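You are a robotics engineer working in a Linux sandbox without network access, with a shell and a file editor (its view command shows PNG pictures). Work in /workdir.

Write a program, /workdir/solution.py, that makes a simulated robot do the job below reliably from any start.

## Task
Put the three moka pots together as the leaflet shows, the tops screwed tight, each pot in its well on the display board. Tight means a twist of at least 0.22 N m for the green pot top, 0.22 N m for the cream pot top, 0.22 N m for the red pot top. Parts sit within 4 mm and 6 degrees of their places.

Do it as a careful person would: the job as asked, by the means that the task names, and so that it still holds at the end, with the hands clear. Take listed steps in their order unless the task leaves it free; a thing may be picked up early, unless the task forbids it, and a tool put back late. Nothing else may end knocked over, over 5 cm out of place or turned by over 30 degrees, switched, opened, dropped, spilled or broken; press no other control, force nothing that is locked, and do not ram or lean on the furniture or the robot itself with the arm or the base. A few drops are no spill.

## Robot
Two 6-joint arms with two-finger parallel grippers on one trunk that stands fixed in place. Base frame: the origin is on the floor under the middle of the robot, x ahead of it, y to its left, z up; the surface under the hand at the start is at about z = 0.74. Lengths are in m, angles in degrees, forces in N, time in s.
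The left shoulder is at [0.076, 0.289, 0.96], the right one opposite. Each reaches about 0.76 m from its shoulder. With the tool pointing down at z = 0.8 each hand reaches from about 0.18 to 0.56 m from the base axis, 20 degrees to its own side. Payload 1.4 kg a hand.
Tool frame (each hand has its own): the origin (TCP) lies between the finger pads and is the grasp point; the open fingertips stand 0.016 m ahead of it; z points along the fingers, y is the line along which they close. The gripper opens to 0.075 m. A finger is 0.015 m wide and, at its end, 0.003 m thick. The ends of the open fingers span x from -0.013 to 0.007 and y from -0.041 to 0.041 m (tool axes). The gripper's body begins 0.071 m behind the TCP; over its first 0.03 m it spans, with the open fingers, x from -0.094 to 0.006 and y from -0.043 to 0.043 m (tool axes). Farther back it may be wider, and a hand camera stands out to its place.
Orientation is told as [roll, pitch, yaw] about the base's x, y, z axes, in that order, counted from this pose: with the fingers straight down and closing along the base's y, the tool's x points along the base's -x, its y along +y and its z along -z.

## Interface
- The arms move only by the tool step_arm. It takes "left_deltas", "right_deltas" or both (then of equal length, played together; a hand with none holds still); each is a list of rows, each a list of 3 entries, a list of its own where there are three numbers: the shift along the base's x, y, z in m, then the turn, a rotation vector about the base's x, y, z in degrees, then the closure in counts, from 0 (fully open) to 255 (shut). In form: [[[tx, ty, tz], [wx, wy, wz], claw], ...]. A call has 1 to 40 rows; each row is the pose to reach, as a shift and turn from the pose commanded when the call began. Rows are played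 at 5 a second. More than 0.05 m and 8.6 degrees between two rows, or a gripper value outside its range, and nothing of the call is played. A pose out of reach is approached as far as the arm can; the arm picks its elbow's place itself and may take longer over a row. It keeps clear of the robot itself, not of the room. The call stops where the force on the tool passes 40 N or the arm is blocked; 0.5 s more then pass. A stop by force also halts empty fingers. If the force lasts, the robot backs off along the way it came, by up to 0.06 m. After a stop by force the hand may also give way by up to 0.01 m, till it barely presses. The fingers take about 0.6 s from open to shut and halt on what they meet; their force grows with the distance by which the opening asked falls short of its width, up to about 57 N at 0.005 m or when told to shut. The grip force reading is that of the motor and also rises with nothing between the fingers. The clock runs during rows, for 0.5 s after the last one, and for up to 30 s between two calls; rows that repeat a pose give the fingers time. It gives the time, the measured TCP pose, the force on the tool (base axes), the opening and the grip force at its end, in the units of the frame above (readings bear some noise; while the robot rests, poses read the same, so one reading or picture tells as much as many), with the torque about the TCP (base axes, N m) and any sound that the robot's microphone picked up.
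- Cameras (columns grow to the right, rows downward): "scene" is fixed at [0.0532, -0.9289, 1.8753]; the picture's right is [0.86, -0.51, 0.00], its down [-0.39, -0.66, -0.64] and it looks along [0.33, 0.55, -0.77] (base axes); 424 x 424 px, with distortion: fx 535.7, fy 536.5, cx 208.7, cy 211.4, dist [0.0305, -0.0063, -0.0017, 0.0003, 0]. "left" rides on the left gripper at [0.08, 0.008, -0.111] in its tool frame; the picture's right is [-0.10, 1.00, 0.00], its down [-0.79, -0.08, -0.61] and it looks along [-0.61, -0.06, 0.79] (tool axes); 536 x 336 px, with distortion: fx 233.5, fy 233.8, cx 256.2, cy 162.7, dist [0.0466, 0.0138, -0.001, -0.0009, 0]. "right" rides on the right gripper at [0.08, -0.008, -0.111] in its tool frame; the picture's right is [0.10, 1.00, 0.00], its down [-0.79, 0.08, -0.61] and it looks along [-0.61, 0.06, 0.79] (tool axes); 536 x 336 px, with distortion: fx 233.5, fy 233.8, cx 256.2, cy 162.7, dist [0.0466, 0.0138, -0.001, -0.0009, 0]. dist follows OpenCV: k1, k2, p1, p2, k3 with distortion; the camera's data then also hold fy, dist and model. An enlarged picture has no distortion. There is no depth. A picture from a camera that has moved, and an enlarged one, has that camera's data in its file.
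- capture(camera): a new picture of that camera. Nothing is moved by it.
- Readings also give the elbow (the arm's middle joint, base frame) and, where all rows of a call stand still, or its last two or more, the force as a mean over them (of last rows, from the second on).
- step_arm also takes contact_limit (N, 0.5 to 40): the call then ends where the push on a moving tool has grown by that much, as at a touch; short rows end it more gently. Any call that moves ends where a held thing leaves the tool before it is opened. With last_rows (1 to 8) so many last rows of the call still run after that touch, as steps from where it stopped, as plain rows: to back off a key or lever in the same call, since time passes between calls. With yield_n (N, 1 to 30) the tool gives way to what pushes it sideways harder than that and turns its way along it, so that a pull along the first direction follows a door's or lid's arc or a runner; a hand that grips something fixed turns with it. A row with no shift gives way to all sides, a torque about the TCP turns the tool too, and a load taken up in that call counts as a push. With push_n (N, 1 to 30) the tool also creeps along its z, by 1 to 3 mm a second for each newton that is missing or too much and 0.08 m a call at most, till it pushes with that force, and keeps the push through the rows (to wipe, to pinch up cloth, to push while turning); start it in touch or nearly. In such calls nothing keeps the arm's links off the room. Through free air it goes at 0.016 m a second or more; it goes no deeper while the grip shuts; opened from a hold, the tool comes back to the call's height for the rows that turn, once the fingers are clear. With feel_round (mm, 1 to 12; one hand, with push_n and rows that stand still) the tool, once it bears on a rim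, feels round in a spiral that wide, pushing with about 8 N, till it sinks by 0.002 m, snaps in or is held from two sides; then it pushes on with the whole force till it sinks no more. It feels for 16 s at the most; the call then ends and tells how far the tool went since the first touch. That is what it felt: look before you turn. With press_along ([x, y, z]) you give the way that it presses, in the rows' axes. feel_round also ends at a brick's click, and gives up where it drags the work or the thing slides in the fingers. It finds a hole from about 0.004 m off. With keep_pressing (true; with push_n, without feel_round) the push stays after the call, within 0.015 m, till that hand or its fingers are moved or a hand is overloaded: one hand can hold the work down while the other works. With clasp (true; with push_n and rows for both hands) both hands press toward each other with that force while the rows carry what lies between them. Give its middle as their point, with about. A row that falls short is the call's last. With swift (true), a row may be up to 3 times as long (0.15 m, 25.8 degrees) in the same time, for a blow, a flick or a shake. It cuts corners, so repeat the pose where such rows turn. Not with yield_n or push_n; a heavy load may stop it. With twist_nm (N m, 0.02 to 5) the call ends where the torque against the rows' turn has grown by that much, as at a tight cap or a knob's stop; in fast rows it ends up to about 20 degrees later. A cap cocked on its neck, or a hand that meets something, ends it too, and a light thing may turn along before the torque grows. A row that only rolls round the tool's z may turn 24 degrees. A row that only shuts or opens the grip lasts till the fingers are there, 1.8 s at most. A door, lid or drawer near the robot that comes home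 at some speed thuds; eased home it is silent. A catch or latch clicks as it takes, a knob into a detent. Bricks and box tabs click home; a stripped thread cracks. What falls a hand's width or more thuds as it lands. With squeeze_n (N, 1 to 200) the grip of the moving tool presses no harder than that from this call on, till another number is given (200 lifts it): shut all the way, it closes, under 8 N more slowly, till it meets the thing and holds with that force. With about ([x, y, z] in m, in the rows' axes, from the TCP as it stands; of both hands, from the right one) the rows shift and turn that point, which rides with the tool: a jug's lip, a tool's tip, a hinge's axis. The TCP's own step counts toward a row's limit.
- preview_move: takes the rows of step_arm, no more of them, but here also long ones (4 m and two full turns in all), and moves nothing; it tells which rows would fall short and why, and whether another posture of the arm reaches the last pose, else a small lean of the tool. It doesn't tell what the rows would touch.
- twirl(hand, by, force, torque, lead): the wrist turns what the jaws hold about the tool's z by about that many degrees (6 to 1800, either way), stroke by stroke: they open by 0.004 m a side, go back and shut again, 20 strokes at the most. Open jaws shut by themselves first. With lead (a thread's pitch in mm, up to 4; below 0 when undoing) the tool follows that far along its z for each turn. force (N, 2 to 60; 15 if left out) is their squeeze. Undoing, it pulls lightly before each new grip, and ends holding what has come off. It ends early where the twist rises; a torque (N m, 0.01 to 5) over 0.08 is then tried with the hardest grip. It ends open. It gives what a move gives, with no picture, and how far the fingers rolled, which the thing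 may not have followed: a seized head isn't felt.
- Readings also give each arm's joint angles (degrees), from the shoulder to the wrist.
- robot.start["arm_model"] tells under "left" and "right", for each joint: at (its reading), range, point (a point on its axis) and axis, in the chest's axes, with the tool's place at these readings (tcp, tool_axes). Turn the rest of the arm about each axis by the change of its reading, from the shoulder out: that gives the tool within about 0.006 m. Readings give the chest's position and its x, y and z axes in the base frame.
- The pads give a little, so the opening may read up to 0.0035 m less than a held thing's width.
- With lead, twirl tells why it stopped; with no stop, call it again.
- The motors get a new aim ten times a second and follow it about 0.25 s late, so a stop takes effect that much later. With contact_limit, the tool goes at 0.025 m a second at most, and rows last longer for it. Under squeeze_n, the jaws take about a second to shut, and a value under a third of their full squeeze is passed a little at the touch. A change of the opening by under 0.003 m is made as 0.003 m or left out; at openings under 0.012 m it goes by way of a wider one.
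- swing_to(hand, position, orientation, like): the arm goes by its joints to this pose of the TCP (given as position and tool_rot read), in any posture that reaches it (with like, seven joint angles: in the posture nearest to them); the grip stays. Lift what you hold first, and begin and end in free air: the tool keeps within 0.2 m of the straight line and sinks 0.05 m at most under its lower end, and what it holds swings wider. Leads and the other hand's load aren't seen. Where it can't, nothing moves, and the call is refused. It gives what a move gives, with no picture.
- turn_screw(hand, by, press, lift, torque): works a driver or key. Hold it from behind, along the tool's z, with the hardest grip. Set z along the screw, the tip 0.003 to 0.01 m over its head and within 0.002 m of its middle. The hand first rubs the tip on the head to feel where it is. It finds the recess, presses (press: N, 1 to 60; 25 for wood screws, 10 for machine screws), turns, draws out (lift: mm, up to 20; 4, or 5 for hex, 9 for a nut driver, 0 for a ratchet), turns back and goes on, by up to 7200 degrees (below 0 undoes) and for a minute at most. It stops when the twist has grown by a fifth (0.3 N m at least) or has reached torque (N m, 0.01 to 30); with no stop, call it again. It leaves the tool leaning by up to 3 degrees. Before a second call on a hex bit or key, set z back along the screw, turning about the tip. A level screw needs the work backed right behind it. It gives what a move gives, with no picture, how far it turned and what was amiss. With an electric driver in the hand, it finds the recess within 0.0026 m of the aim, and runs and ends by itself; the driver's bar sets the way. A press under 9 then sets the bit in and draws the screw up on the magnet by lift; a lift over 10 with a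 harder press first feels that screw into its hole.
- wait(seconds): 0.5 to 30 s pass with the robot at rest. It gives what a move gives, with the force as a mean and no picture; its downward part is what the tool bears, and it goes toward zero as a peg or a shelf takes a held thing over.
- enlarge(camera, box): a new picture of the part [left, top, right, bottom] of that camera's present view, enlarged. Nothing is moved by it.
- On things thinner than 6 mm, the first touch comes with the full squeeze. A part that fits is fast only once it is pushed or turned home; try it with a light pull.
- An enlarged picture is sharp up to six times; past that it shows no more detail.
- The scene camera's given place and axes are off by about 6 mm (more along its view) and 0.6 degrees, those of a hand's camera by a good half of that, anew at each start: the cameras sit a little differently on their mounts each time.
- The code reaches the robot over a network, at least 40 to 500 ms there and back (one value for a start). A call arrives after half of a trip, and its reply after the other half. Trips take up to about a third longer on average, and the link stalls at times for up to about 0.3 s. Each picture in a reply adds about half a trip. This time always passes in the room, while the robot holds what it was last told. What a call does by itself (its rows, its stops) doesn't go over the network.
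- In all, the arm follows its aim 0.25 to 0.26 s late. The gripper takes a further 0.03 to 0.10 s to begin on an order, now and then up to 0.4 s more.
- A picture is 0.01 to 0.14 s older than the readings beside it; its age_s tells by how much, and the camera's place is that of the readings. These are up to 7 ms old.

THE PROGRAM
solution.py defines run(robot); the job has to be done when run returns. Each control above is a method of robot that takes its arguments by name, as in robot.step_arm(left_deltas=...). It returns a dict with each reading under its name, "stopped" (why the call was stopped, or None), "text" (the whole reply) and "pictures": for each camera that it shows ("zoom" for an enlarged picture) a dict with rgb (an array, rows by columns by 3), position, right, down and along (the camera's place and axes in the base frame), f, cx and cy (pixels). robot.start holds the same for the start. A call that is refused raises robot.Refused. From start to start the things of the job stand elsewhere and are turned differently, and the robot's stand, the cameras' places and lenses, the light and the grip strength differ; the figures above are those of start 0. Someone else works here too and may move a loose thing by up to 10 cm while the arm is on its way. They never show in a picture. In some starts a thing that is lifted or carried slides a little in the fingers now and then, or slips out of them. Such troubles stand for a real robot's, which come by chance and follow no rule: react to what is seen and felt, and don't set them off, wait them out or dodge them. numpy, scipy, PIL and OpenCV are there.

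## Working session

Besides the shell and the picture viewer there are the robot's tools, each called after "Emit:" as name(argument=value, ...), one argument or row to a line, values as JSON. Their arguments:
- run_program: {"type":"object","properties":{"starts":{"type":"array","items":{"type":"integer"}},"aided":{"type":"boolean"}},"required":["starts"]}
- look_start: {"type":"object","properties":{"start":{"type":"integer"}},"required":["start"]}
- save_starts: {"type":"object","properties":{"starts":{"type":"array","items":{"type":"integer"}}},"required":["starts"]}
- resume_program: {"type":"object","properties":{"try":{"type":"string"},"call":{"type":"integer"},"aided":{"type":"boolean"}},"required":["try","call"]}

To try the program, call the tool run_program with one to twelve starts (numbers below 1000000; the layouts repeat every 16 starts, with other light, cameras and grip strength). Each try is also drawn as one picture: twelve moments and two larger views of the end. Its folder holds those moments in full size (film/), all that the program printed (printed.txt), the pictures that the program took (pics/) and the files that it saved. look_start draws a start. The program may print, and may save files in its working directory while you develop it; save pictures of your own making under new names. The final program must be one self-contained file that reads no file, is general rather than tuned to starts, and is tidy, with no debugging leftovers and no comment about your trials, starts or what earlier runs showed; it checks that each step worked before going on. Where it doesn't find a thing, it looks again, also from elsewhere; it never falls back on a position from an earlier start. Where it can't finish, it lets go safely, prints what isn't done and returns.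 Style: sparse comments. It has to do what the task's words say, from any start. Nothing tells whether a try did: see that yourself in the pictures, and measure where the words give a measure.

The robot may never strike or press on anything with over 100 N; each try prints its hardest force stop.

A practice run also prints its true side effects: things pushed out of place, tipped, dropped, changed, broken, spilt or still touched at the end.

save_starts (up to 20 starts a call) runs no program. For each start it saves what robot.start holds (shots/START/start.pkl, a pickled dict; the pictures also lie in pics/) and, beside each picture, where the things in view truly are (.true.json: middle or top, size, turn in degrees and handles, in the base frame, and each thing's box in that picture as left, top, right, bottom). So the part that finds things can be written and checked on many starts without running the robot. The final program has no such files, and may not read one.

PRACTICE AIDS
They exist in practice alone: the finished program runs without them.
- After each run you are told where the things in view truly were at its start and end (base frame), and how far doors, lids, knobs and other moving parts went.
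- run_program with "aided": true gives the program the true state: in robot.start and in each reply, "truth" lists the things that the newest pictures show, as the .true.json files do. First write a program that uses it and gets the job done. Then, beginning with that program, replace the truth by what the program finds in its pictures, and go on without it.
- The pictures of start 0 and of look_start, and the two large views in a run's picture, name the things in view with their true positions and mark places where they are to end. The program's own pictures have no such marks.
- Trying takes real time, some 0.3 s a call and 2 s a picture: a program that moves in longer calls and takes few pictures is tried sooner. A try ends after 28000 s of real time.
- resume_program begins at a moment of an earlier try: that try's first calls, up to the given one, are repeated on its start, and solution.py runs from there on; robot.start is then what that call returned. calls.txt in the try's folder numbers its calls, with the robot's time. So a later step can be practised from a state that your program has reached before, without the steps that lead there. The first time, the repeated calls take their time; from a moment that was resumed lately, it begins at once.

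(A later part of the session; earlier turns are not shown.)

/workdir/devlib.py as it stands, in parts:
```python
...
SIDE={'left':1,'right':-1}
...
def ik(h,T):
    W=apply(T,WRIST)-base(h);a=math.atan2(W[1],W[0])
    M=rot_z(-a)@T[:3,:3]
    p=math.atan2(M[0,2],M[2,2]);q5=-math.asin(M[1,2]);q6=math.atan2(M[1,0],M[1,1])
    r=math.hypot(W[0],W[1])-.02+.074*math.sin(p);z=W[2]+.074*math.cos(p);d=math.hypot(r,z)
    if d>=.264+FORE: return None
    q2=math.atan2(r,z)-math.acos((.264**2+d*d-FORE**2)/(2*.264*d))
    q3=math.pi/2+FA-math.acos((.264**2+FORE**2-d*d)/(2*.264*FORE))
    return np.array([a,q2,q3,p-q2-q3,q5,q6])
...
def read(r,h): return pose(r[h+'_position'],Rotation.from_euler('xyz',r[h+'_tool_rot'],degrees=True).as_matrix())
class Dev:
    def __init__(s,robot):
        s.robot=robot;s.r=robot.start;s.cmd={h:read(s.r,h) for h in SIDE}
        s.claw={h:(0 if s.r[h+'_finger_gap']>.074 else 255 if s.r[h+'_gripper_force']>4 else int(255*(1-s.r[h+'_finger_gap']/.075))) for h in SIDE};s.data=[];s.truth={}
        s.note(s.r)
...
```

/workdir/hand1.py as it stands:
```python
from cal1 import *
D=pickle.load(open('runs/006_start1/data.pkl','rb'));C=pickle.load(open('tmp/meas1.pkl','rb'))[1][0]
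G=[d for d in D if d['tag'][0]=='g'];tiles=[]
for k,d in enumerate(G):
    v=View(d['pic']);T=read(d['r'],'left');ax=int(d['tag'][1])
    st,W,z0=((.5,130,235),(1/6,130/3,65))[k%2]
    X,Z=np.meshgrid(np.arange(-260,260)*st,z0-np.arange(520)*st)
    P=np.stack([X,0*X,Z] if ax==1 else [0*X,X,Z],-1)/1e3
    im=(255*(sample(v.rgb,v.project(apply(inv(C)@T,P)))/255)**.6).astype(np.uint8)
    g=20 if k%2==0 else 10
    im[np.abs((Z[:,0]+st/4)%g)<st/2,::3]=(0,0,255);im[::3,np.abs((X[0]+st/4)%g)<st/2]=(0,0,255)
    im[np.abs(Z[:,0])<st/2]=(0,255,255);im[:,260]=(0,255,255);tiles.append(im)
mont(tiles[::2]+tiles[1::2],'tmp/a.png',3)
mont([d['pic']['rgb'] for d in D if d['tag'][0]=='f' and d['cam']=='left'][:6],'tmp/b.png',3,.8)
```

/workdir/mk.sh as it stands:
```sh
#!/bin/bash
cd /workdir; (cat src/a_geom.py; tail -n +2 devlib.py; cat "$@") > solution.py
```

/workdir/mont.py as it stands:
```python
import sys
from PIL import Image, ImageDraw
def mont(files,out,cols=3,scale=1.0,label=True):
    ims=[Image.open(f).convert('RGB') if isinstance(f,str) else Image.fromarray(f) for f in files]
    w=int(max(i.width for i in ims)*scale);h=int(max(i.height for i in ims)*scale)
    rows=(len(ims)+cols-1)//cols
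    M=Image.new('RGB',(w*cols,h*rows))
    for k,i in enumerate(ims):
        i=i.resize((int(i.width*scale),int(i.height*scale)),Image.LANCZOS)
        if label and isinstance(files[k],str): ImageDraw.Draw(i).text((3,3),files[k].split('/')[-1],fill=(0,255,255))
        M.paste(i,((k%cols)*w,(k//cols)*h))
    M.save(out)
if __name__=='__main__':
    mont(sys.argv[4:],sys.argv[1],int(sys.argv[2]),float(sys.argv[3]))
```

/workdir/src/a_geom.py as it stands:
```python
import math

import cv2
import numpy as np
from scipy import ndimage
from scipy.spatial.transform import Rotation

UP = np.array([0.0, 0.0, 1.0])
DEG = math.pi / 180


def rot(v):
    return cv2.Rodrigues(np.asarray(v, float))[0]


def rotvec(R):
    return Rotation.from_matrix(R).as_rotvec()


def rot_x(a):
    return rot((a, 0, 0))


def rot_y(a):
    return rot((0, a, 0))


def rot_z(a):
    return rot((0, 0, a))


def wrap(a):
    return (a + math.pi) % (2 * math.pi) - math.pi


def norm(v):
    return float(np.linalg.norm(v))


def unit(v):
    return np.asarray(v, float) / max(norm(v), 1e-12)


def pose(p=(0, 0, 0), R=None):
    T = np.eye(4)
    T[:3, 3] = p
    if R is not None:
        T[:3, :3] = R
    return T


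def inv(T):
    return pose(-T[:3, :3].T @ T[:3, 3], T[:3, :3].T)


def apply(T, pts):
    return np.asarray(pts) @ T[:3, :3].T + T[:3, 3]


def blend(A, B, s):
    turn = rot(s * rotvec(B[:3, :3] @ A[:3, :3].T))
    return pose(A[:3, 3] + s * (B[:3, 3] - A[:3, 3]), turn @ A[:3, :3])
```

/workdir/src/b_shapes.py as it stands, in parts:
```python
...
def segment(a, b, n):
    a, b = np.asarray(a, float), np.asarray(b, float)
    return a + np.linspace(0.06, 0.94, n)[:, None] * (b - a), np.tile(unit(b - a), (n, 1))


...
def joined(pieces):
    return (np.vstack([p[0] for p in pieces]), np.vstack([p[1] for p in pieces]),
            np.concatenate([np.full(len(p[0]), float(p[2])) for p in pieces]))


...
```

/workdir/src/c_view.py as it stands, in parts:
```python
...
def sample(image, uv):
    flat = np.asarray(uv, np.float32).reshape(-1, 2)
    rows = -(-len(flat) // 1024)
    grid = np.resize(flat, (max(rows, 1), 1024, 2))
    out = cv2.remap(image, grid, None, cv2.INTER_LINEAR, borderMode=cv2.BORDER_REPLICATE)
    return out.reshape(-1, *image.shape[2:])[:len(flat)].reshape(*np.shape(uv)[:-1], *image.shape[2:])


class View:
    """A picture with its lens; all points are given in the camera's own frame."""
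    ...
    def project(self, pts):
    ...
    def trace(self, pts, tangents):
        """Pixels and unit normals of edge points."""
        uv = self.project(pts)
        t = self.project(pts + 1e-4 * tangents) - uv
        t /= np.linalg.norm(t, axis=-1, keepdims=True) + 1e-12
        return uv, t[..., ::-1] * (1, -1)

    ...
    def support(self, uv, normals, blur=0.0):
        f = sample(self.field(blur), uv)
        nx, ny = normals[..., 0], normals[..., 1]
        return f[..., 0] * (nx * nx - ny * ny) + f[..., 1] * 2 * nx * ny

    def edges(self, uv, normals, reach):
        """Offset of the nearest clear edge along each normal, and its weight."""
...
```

View /workdir/tmp/a.png

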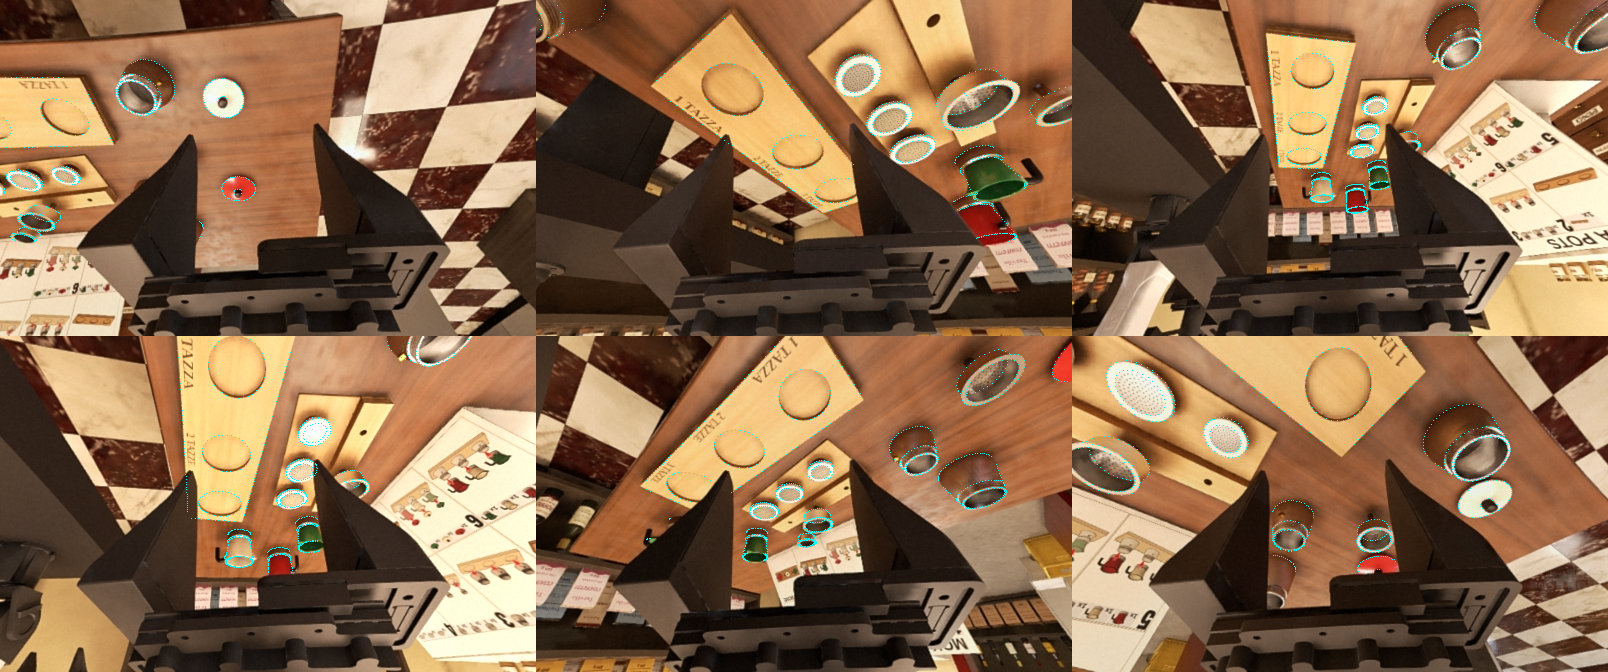

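View /workdir/tmp/b.png

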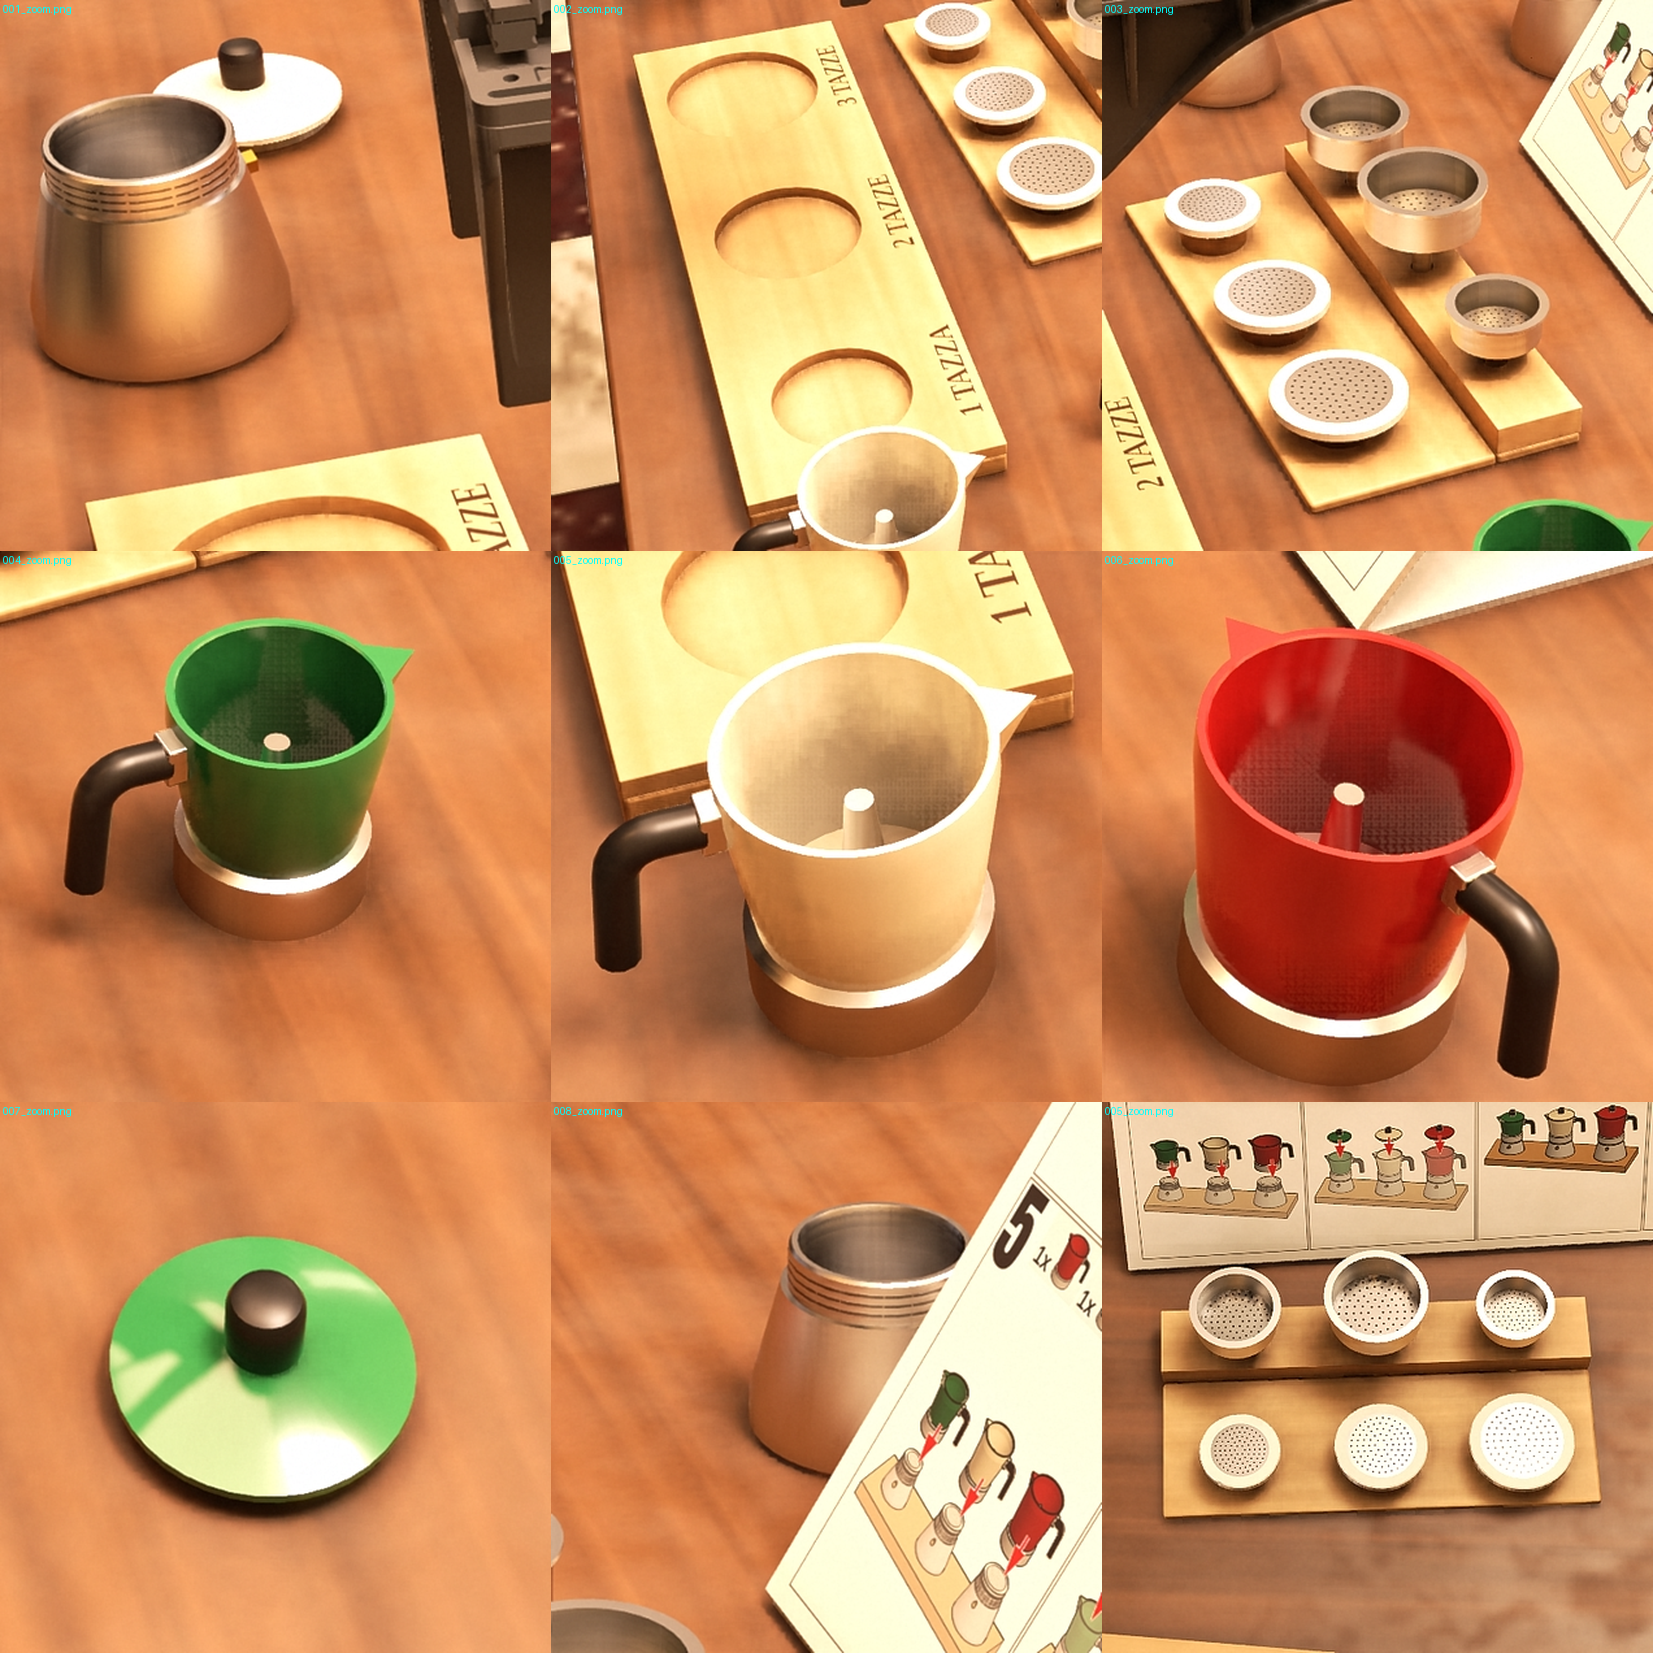

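```bash
cd /workdir && rm tmp/a.png tmp/b.png; sed -i 's/if d>=.264+FORE: return None/if not .05<d<.264+FORE: return None/' devlib.py; sed -i 's/006_start1/007_start1/' hand1.py; ./mk.sh exp_hand.py
```

```text
(no output)
```

Emit:
run_program(
  starts=[1],
  aided=true,
)

```text
start 1: the program ran to its end; ended at 40 s after 37 calls; force stops 0; side effects: none; picture: runs/007_start1/film.png
truly, at the start (base frame, m): beech display board middle [0.323, -0.068, 0.749], turned -92.0 degrees; small boiler middle [0.308, 0.346, 0.766], turned -130.0 degrees; small coffee funnel middle [0.57, -0.132, 0.768], turned -81.0 degrees; small filter plate middle [0.473, 0.015, 0.762], turned -81.0 degrees; green pot lid middle [0.293, -0.462, 0.754], turned 10.0 degrees; medium boiler middle [0.521, 0.142, 0.77], turned 164.0 degrees; medium coffee funnel middle [0.573, 0.027, 0.766], turned -81.0 degrees; medium filter plate middle [0.485, -0.064, 0.762], turned -81.0 degrees; cream pot lid middle [0.326, 0.207, 0.754], turned 99.0 degrees; large boiler middle [0.644, 0.191, 0.774], turned 92.0 degrees; large coffee funnel middle [0.558, -0.053, 0.776], turned -81.0 degrees; large filter plate middle [0.497, -0.143, 0.762], turned -81.0 degrees; red pot lid middle [0.548, 0.307, 0.754], turned 36.0 degrees; green pot top middle [0.561, -0.25, 0.773], turned -7.0 degrees; cream pot top middle [0.313, -0.339, 0.777], turned 9.0 degrees; red pot top middle [0.518, -0.401, 0.781], turned -128.0 degrees
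truly, at the end (base frame, m): beech display board middle [0.323, -0.068, 0.749], turned -92.0 degrees; small boiler middle [0.308, 0.346, 0.766], turned -130.0 degrees; small coffee funnel middle [0.57, -0.132, 0.768], turned -81.0 degrees; small filter plate middle [0.473, 0.015, 0.762], turned -81.0 degrees; green pot lid middle [0.293, -0.462, 0.754], turned 10.0 degrees; medium boiler middle [0.521, 0.142, 0.77], turned 164.0 degrees; medium coffee funnel middle [0.573, 0.027, 0.766], turned -81.0 degrees; medium filter plate middle [0.485, -0.064, 0.762], turned -81.0 degrees; cream pot lid middle [0.326, 0.207, 0.754], turned 99.0 degrees; large boiler middle [0.644, 0.191, 0.774], turned 92.0 degrees; large coffee funnel middle [0.558, -0.053, 0.776], turned -81.0 degrees; large filter plate middle [0.497, -0.143, 0.762], turned -81.0 degrees; red pot lid middle [0.548, 0.307, 0.754], turned 36.0 degrees; green pot top middle [0.561, -0.25, 0.773], turned -7.0 degrees; cream pot top middle [0.313, -0.339, 0.777], turned 9.0 degrees; red pot top middle [0.518, -0.401, 0.781], turned -128.0 degrees
```

```bash
cd /workdir && python3 hand1.py
```

```text
(no output)
```

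View /workdir/tmp/a.png

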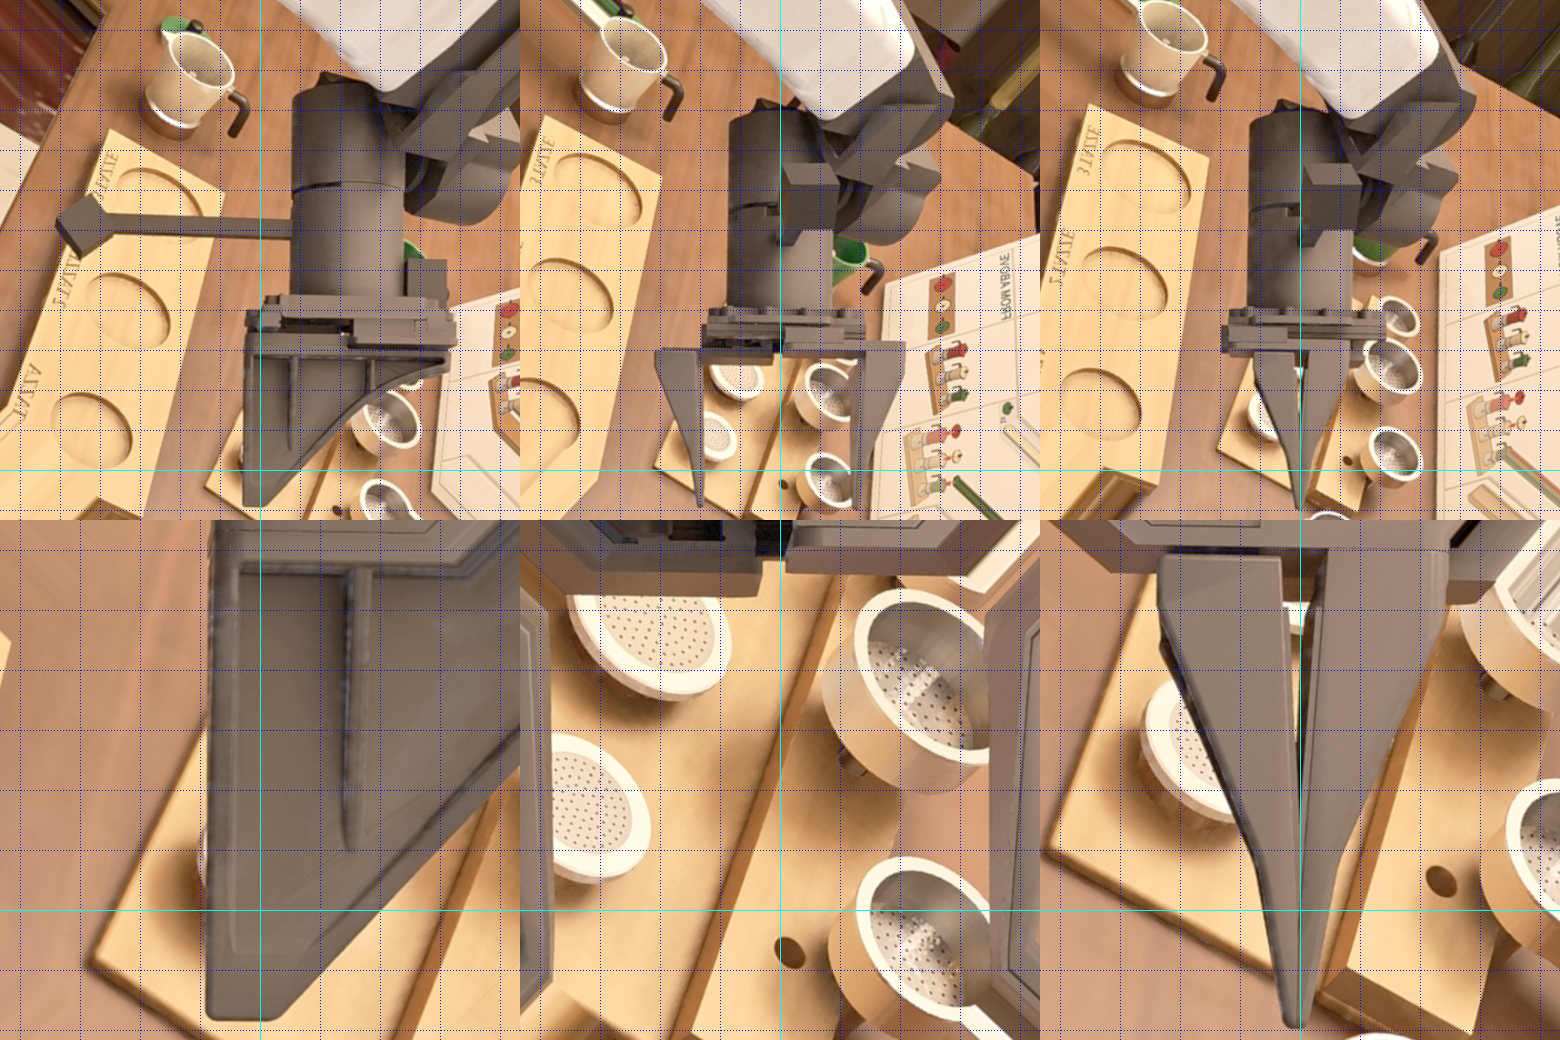

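View /workdir/tmp/b.png

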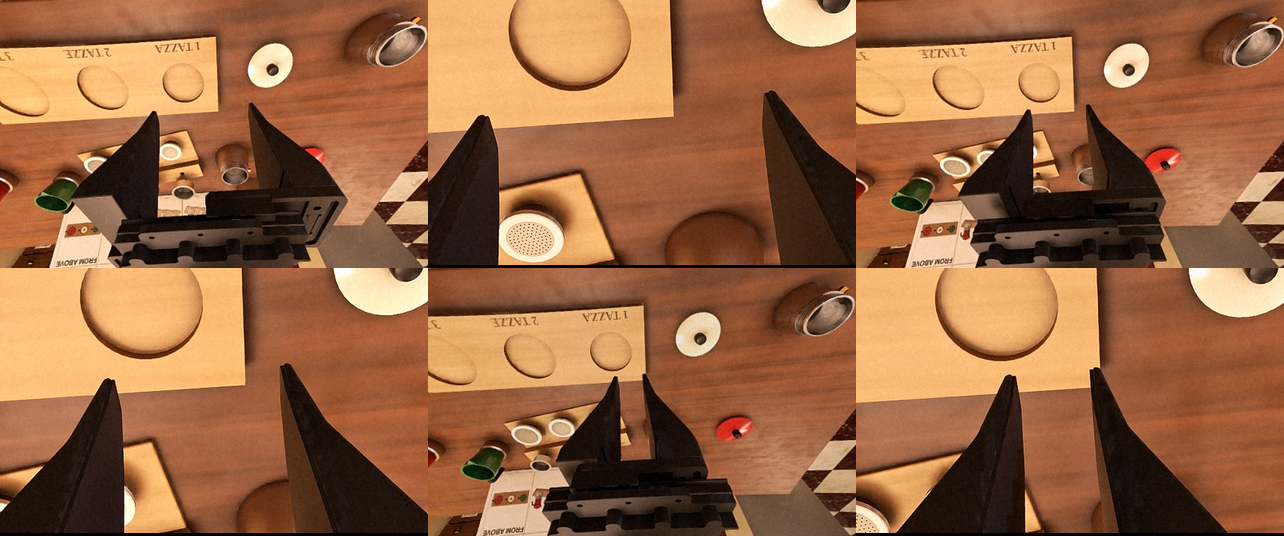

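```bash
cd /workdir
cat > hand2.py <<'EOF'
from cal1 import *
from scipy.optimize import least_squares
def mount(h):
    s=SIDE[h];R=rot_z(s*0)@np.eye(3)
    Xs=[]
    for k in range(16):
        d=pickle.load(open(f'shots/{k}/start.pkl','rb'));Xs.append(inv(read(d,h))@View(d['pictures'][h]).given)
    print(h,np.mean([x[:3,3] for x in Xs],0)*1e3,np.std([x[:3,3] for x in Xs],0)*1e3)
    return pose(np.mean([x[:3,3] for x in Xs],0),Rotation.from_matrix([x[:3,:3] for x in Xs]).mean().as_matrix())
X={h:mount(h) for h in SIDE}
obs=[]
for k in range(16):
    d=pickle.load(open(f'shots/{k}/start.pkl','rb'))
    for h in SIDE: obs.append((k,h,View(d['pictures'][h]),d[h+'_finger_gap']))
for run,k in [('005',1),('005',2),('005',8),('005',10),('005',12),('007',1)]:
    D=pickle.load(open(f'runs/{run}_start{k}/data.pkl','rb'))
    for h in SIDE:
        for d in [d for d in D if d['cam']==h and d['box']][:3]: obs.append((k,h,View(d['pic']),d['r'][h+'_finger_gap']))
def model(m,gap):
    ya,yb,yb2,yc,zt,yd,zd,ye,ze,za=m
    segs=[((-7,ya,-13),(-7,yb,7),12),((-7,yb2,13),(-7,yc,40),16),((-4,yd,zt),(3,yd,zt),5),((6,yd+.1,zd),(45,ye,ze),20),((-6.6,.6,za),(-6.6,1.9,za),4)]
    return joined([(*segment(*[np.array([p[0],s*(p[1]+gap*500),p[2]])/1e3 for p in (a,b)],n),1) for s in (-1,1) for a,b,n in segs])
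m0=np.array([3.2,6.5,8,19,-16,0,-14,2.3,27,-15.6]);m=m0.copy()
keys=sorted({(o[0],o[1]) for o in obs});c=np.zeros((len(keys),6))
def campose(h,x): return inv(pose(x[:3]/1e3)@X[h]@pose(R=rot(x[3:]*DEG)))
for i,(k,h) in enumerate(keys):
    _,_,v,gap=[o for o in obs if o[:2]==(k,h)][0];P,T,W=model(m,gap);E=campose(h,c[i])
    g=np.arange(-8,8.1,1);G=np.stack(np.meshgrid(g,g,g),-1).reshape(-1,3)
    sc=v.support(*v.trace(apply(E,P[None]-G[:,None]/1e3),T@E[:3,:3].T),1.0).mean(1);c[i,:3]=G[sc.argmax()]
for reach in (3,2,1.5,1.2):
    tg=[]
    for k,h,v,gap in obs:
        P,T,W=model(m,gap);E=campose(h,c[keys.index((k,h))]);uv,n=v.trace(apply(E,P),T@E[:3,:3].T);z=v.focal[0]/233
        o,w=v.edges(uv,n,reach*z);tg.append((uv+o[:,None]*n,n,np.sqrt(w*(sample(v.clear,uv)>.99)/(1+(o/(.4*reach*z))**2)**2)))
    def res(x):
        mm=x[:10];cc=x[10:].reshape(-1,6);ms={g:model(mm,g)[0] for g in {o[3] for o in obs}}
        return [((v.project(apply(campose(h,cc[keys.index((k,h))]),ms[gap]))-t)*n).sum(1)*w for (k,h,v,gap),(t,n,w) in zip(obs,tg)]
    x=least_squares(lambda x:np.r_[np.concatenate(res(x))/.4,(x[:10]-m0)/np.array([1,1,1,2,.2,.3,1,.5,3,.3]),(x[10:].reshape(-1,6)/(2.5,2.5,2.5,.3,.3,.3)).ravel()],np.r_[m,c.ravel()],max_nfev=3).x
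    m=x[:10];c=x[10:].reshape(-1,6);r=np.array(res(x));print(m,r.std(),c.mean(0),c.std(0))
print(r[32:].mean(0))
for k,x in zip(keys,c):
    if k[0] in (0,7,9): print(k,x)
EOF
python3 hand2.py
```

```text
left [-80.08   8.45 111.09] [0.16 0.18 0.16]
right [-80.71  -7.77 111.39] [0.2  0.18 0.15]
[  3.4    6.92   8.45  19.7  -15.57  -0.02 -15.46   1.28  32.72 -16.41] 0.21617636733913317 [-1.44 -0.23 -0.16  0.12 -0.02  0.04] [2.74 2.19 3.31 0.2  0.2  0.17]
[  3.39   6.92   8.45  19.7  -15.57  -0.03 -15.69   1.05  34.27 -16.37] 0.20943237098046721 [-1.37 -0.24 -0.19  0.13 -0.02  0.04] [2.71 2.22 3.33 0.21 0.22 0.17]
[  3.38   6.92   8.44  19.7  -15.59  -0.01 -15.84   0.96  34.92 -16.32] 0.18706502272597825 [-1.39 -0.26 -0.18  0.13 -0.01  0.03] [2.7  2.22 3.33 0.22 0.21 0.18]
[  3.38   6.91   8.42  19.69 -15.61   0.   -15.96   0.89  35.33 -16.28] 0.1669842291848228 [-1.4  -0.26 -0.15  0.12 -0.01  0.03] [2.7  2.21 3.32 0.21 0.21 0.18]
[ 0.06  0.05  0.05  0.06  0.02 -0.01 -0.02  0.01  0.02  0.03  0.02  0.   -0.02  0.03  0.02  0.02  0.01  0.01 -0.    0.01  0.01  0.02  0.    0.01 -0.    0.    0.    0.
  0.02 -0.03 -0.   -0.02 -0.03  0.42  0.33  0.1  -0.21 -0.35 -0.35 -0.19 -0.11 -0.03  0.    0.04  0.05  0.    0.    0.    0.    0.    0.    0.    0.   -0.4  -0.3   0.19
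  0.47 -0.01  0.    0.02  0.    0.01  0.02 -0.   -0.    0.   -0.02 -0.02 -0.01 -0.02 -0.03 -0.01 -0.04 -0.01  0.02 -0.01 -0.01  0.01 -0.    0.01  0.   -0.   -0.   -0.01
 -0.01 -0.01 -0.   -0.02 -0.03 -0.04 -0.41 -0.28 -0.06  0.23  0.37  0.35  0.21  0.12  0.03  0.   -0.04 -0.01  0.    0.    0.    0.    0.    0.    0.    0.    0.38  0.28
 -0.2  -0.46]
(0, 'left') [2.09 0.64 0.81 0.4  0.06 0.04]
(0, 'right') [-2.57 -1.99  6.82  0.2   0.19  0.14]
(7, 'left') [ 1.99 -0.82  0.91 -0.3  -0.16 -0.01]
(7, 'right') [-0.65  2.25 -0.61  0.24 -0.05  0.16]
(9, 'left') [-0.29 -0.77 -1.32  0.26 -0.04  0.25]
(9, 'right') [ 0.86 -2.08 -2.78 -0.12 -0.1  -0.01]
```

```bash
cd /workdir && sed -i 's/(-7,/(-6.2,/g; s/(-6.6,/(-5.8,/g; s/((-4,yd,zt),(3,yd,zt),5),((6,yd+.1,zd),(45,ye,ze),20)/((-3,yd,zt),(3,yd,zt),3),((9,yd+.1,zd),(23,ye,ze),10)/; s/-16,0,-14,2.3,27,-15.6/-16,0,-12,1.0,4,-15.9/' hand2.py && python3 hand2.py | tail -12
cat > src/b_shapes2.py <<'EOF'


class Gripper:
    """The hand in its own frame: z from the TCP back to the wrist, x away from the camera."""

    kind, radius, mark = "gripper", 0.04, np.zeros(3)
    opening, tip = 0.075, 0.016
    sections = ((-16, 6, 0, 3), (10, 29, 1.3, 7.4), (40, 59, 3, 19.7), (53, 94, 4, 24), (72, 94, 4, 24))
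    edges = EDGES

    def __init__(self, gap):
        self.gap = gap

    def on_finger(self, side, pts):
        return (np.asarray(pts) / 1000 + (0, self.gap / 2, 0)) * (1, side, 1)

    def outline(self, eye, spacing=None):
        return joined([(*segment(*self.on_finger(side, (a, b)), n), 1)
                       for side in (-1, 1) for a, b, n in self.edges])

    def solids(self):
        """Corners of the convex pieces of the fingers and the body."""
        slices = [[(x, y, z) for x in (-6.2, far) for y in (inner, outer)] for z, far, inner, outer in self.sections]
        pieces = [self.on_finger(side, a + b) for side in (-1, 1) for a, b in zip(slices, slices[1:])]
        return pieces + [np.array([(x, y, z) for x in (-0.007, 0.097) for y in (-0.045, 0.045) for z in (0.056, 0.1)])]
EOF
```

```text
[  3.4    6.94   8.47  19.75 -15.72   0.   -11.78   0.25   4.47 -16.39] 0.16534977873914816 [-0.67 -0.25 -0.25  0.09 -0.01  0.03] [2.73 2.17 3.34 0.21 0.19 0.17]
[  3.39   6.93   8.47  19.75 -15.73   0.   -11.8    0.25   4.45 -16.38] 0.15133449456879583 [-0.67 -0.27 -0.26  0.09 -0.01  0.03] [2.72 2.17 3.33 0.21 0.18 0.17]
[ 0.04  0.05  0.05  0.06  0.01 -0.01 -0.01  0.01  0.    0.03  0.02 -0.01 -0.01  0.03  0.03 -0.    0.01 -0.   -0.    0.02  0.02  0.01 -0.02  0.01  0.    0.    0.    0.
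  0.   -0.02 -0.06  0.16  0.03 -0.06 -0.11 -0.16 -0.2  -0.15  0.01  0.1   0.16 -0.4  -0.3   0.21  0.48 -0.02 -0.01  0.   -0.01  0.    0.01 -0.02 -0.01 -0.   -0.02 -0.01
 -0.01 -0.01 -0.03 -0.02 -0.04 -0.01  0.02 -0.01  0.    0.02 -0.    0.01  0.   -0.   -0.01  0.01 -0.01 -0.02 -0.03 -0.03 -0.11 -0.02  0.04  0.13  0.2   0.19  0.17  0.02
 -0.07 -0.13  0.38  0.28 -0.2  -0.47]
(0, 'left') [2.83 0.59 0.68 0.37 0.09 0.04]
(0, 'right') [-1.83 -1.92  6.69  0.18  0.16  0.16]
(7, 'left') [ 2.71 -0.95  0.81 -0.33 -0.11 -0.04]
(7, 'right') [-0.16  1.99 -0.52  0.11  0.03  0.11]
(9, 'left') [ 0.41 -0.91 -1.47  0.21  0.02  0.23]
(9, 'right') [ 1.58 -1.86 -2.89 -0.15 -0.19  0.01]
```

```bash
cd /workdir && ls && wc -l src/*.py devlib.py && cat mk.sh
```

```text
cal1.py
cal2.py
cal3.py
devlib.py
exp_collect.py
exp_hand.py
exp_zoom.py
hand1.py
hand2.py
kin0.py
meas0.py
meas1.py
meas2.py
meas3.py
mk.sh
mont.py
pics
runs
shots
solution.py
src
start0
tmp
   62 src/a_geom.py
  127 src/b_shapes.py
   25 src/b_shapes2.py
  112 src/c_view.py
   84 devlib.py
  410 total
#!/bin/bash
cd /workdir; (cat src/a_geom.py; tail -n +2 devlib.py; cat "$@") > solution.py
```

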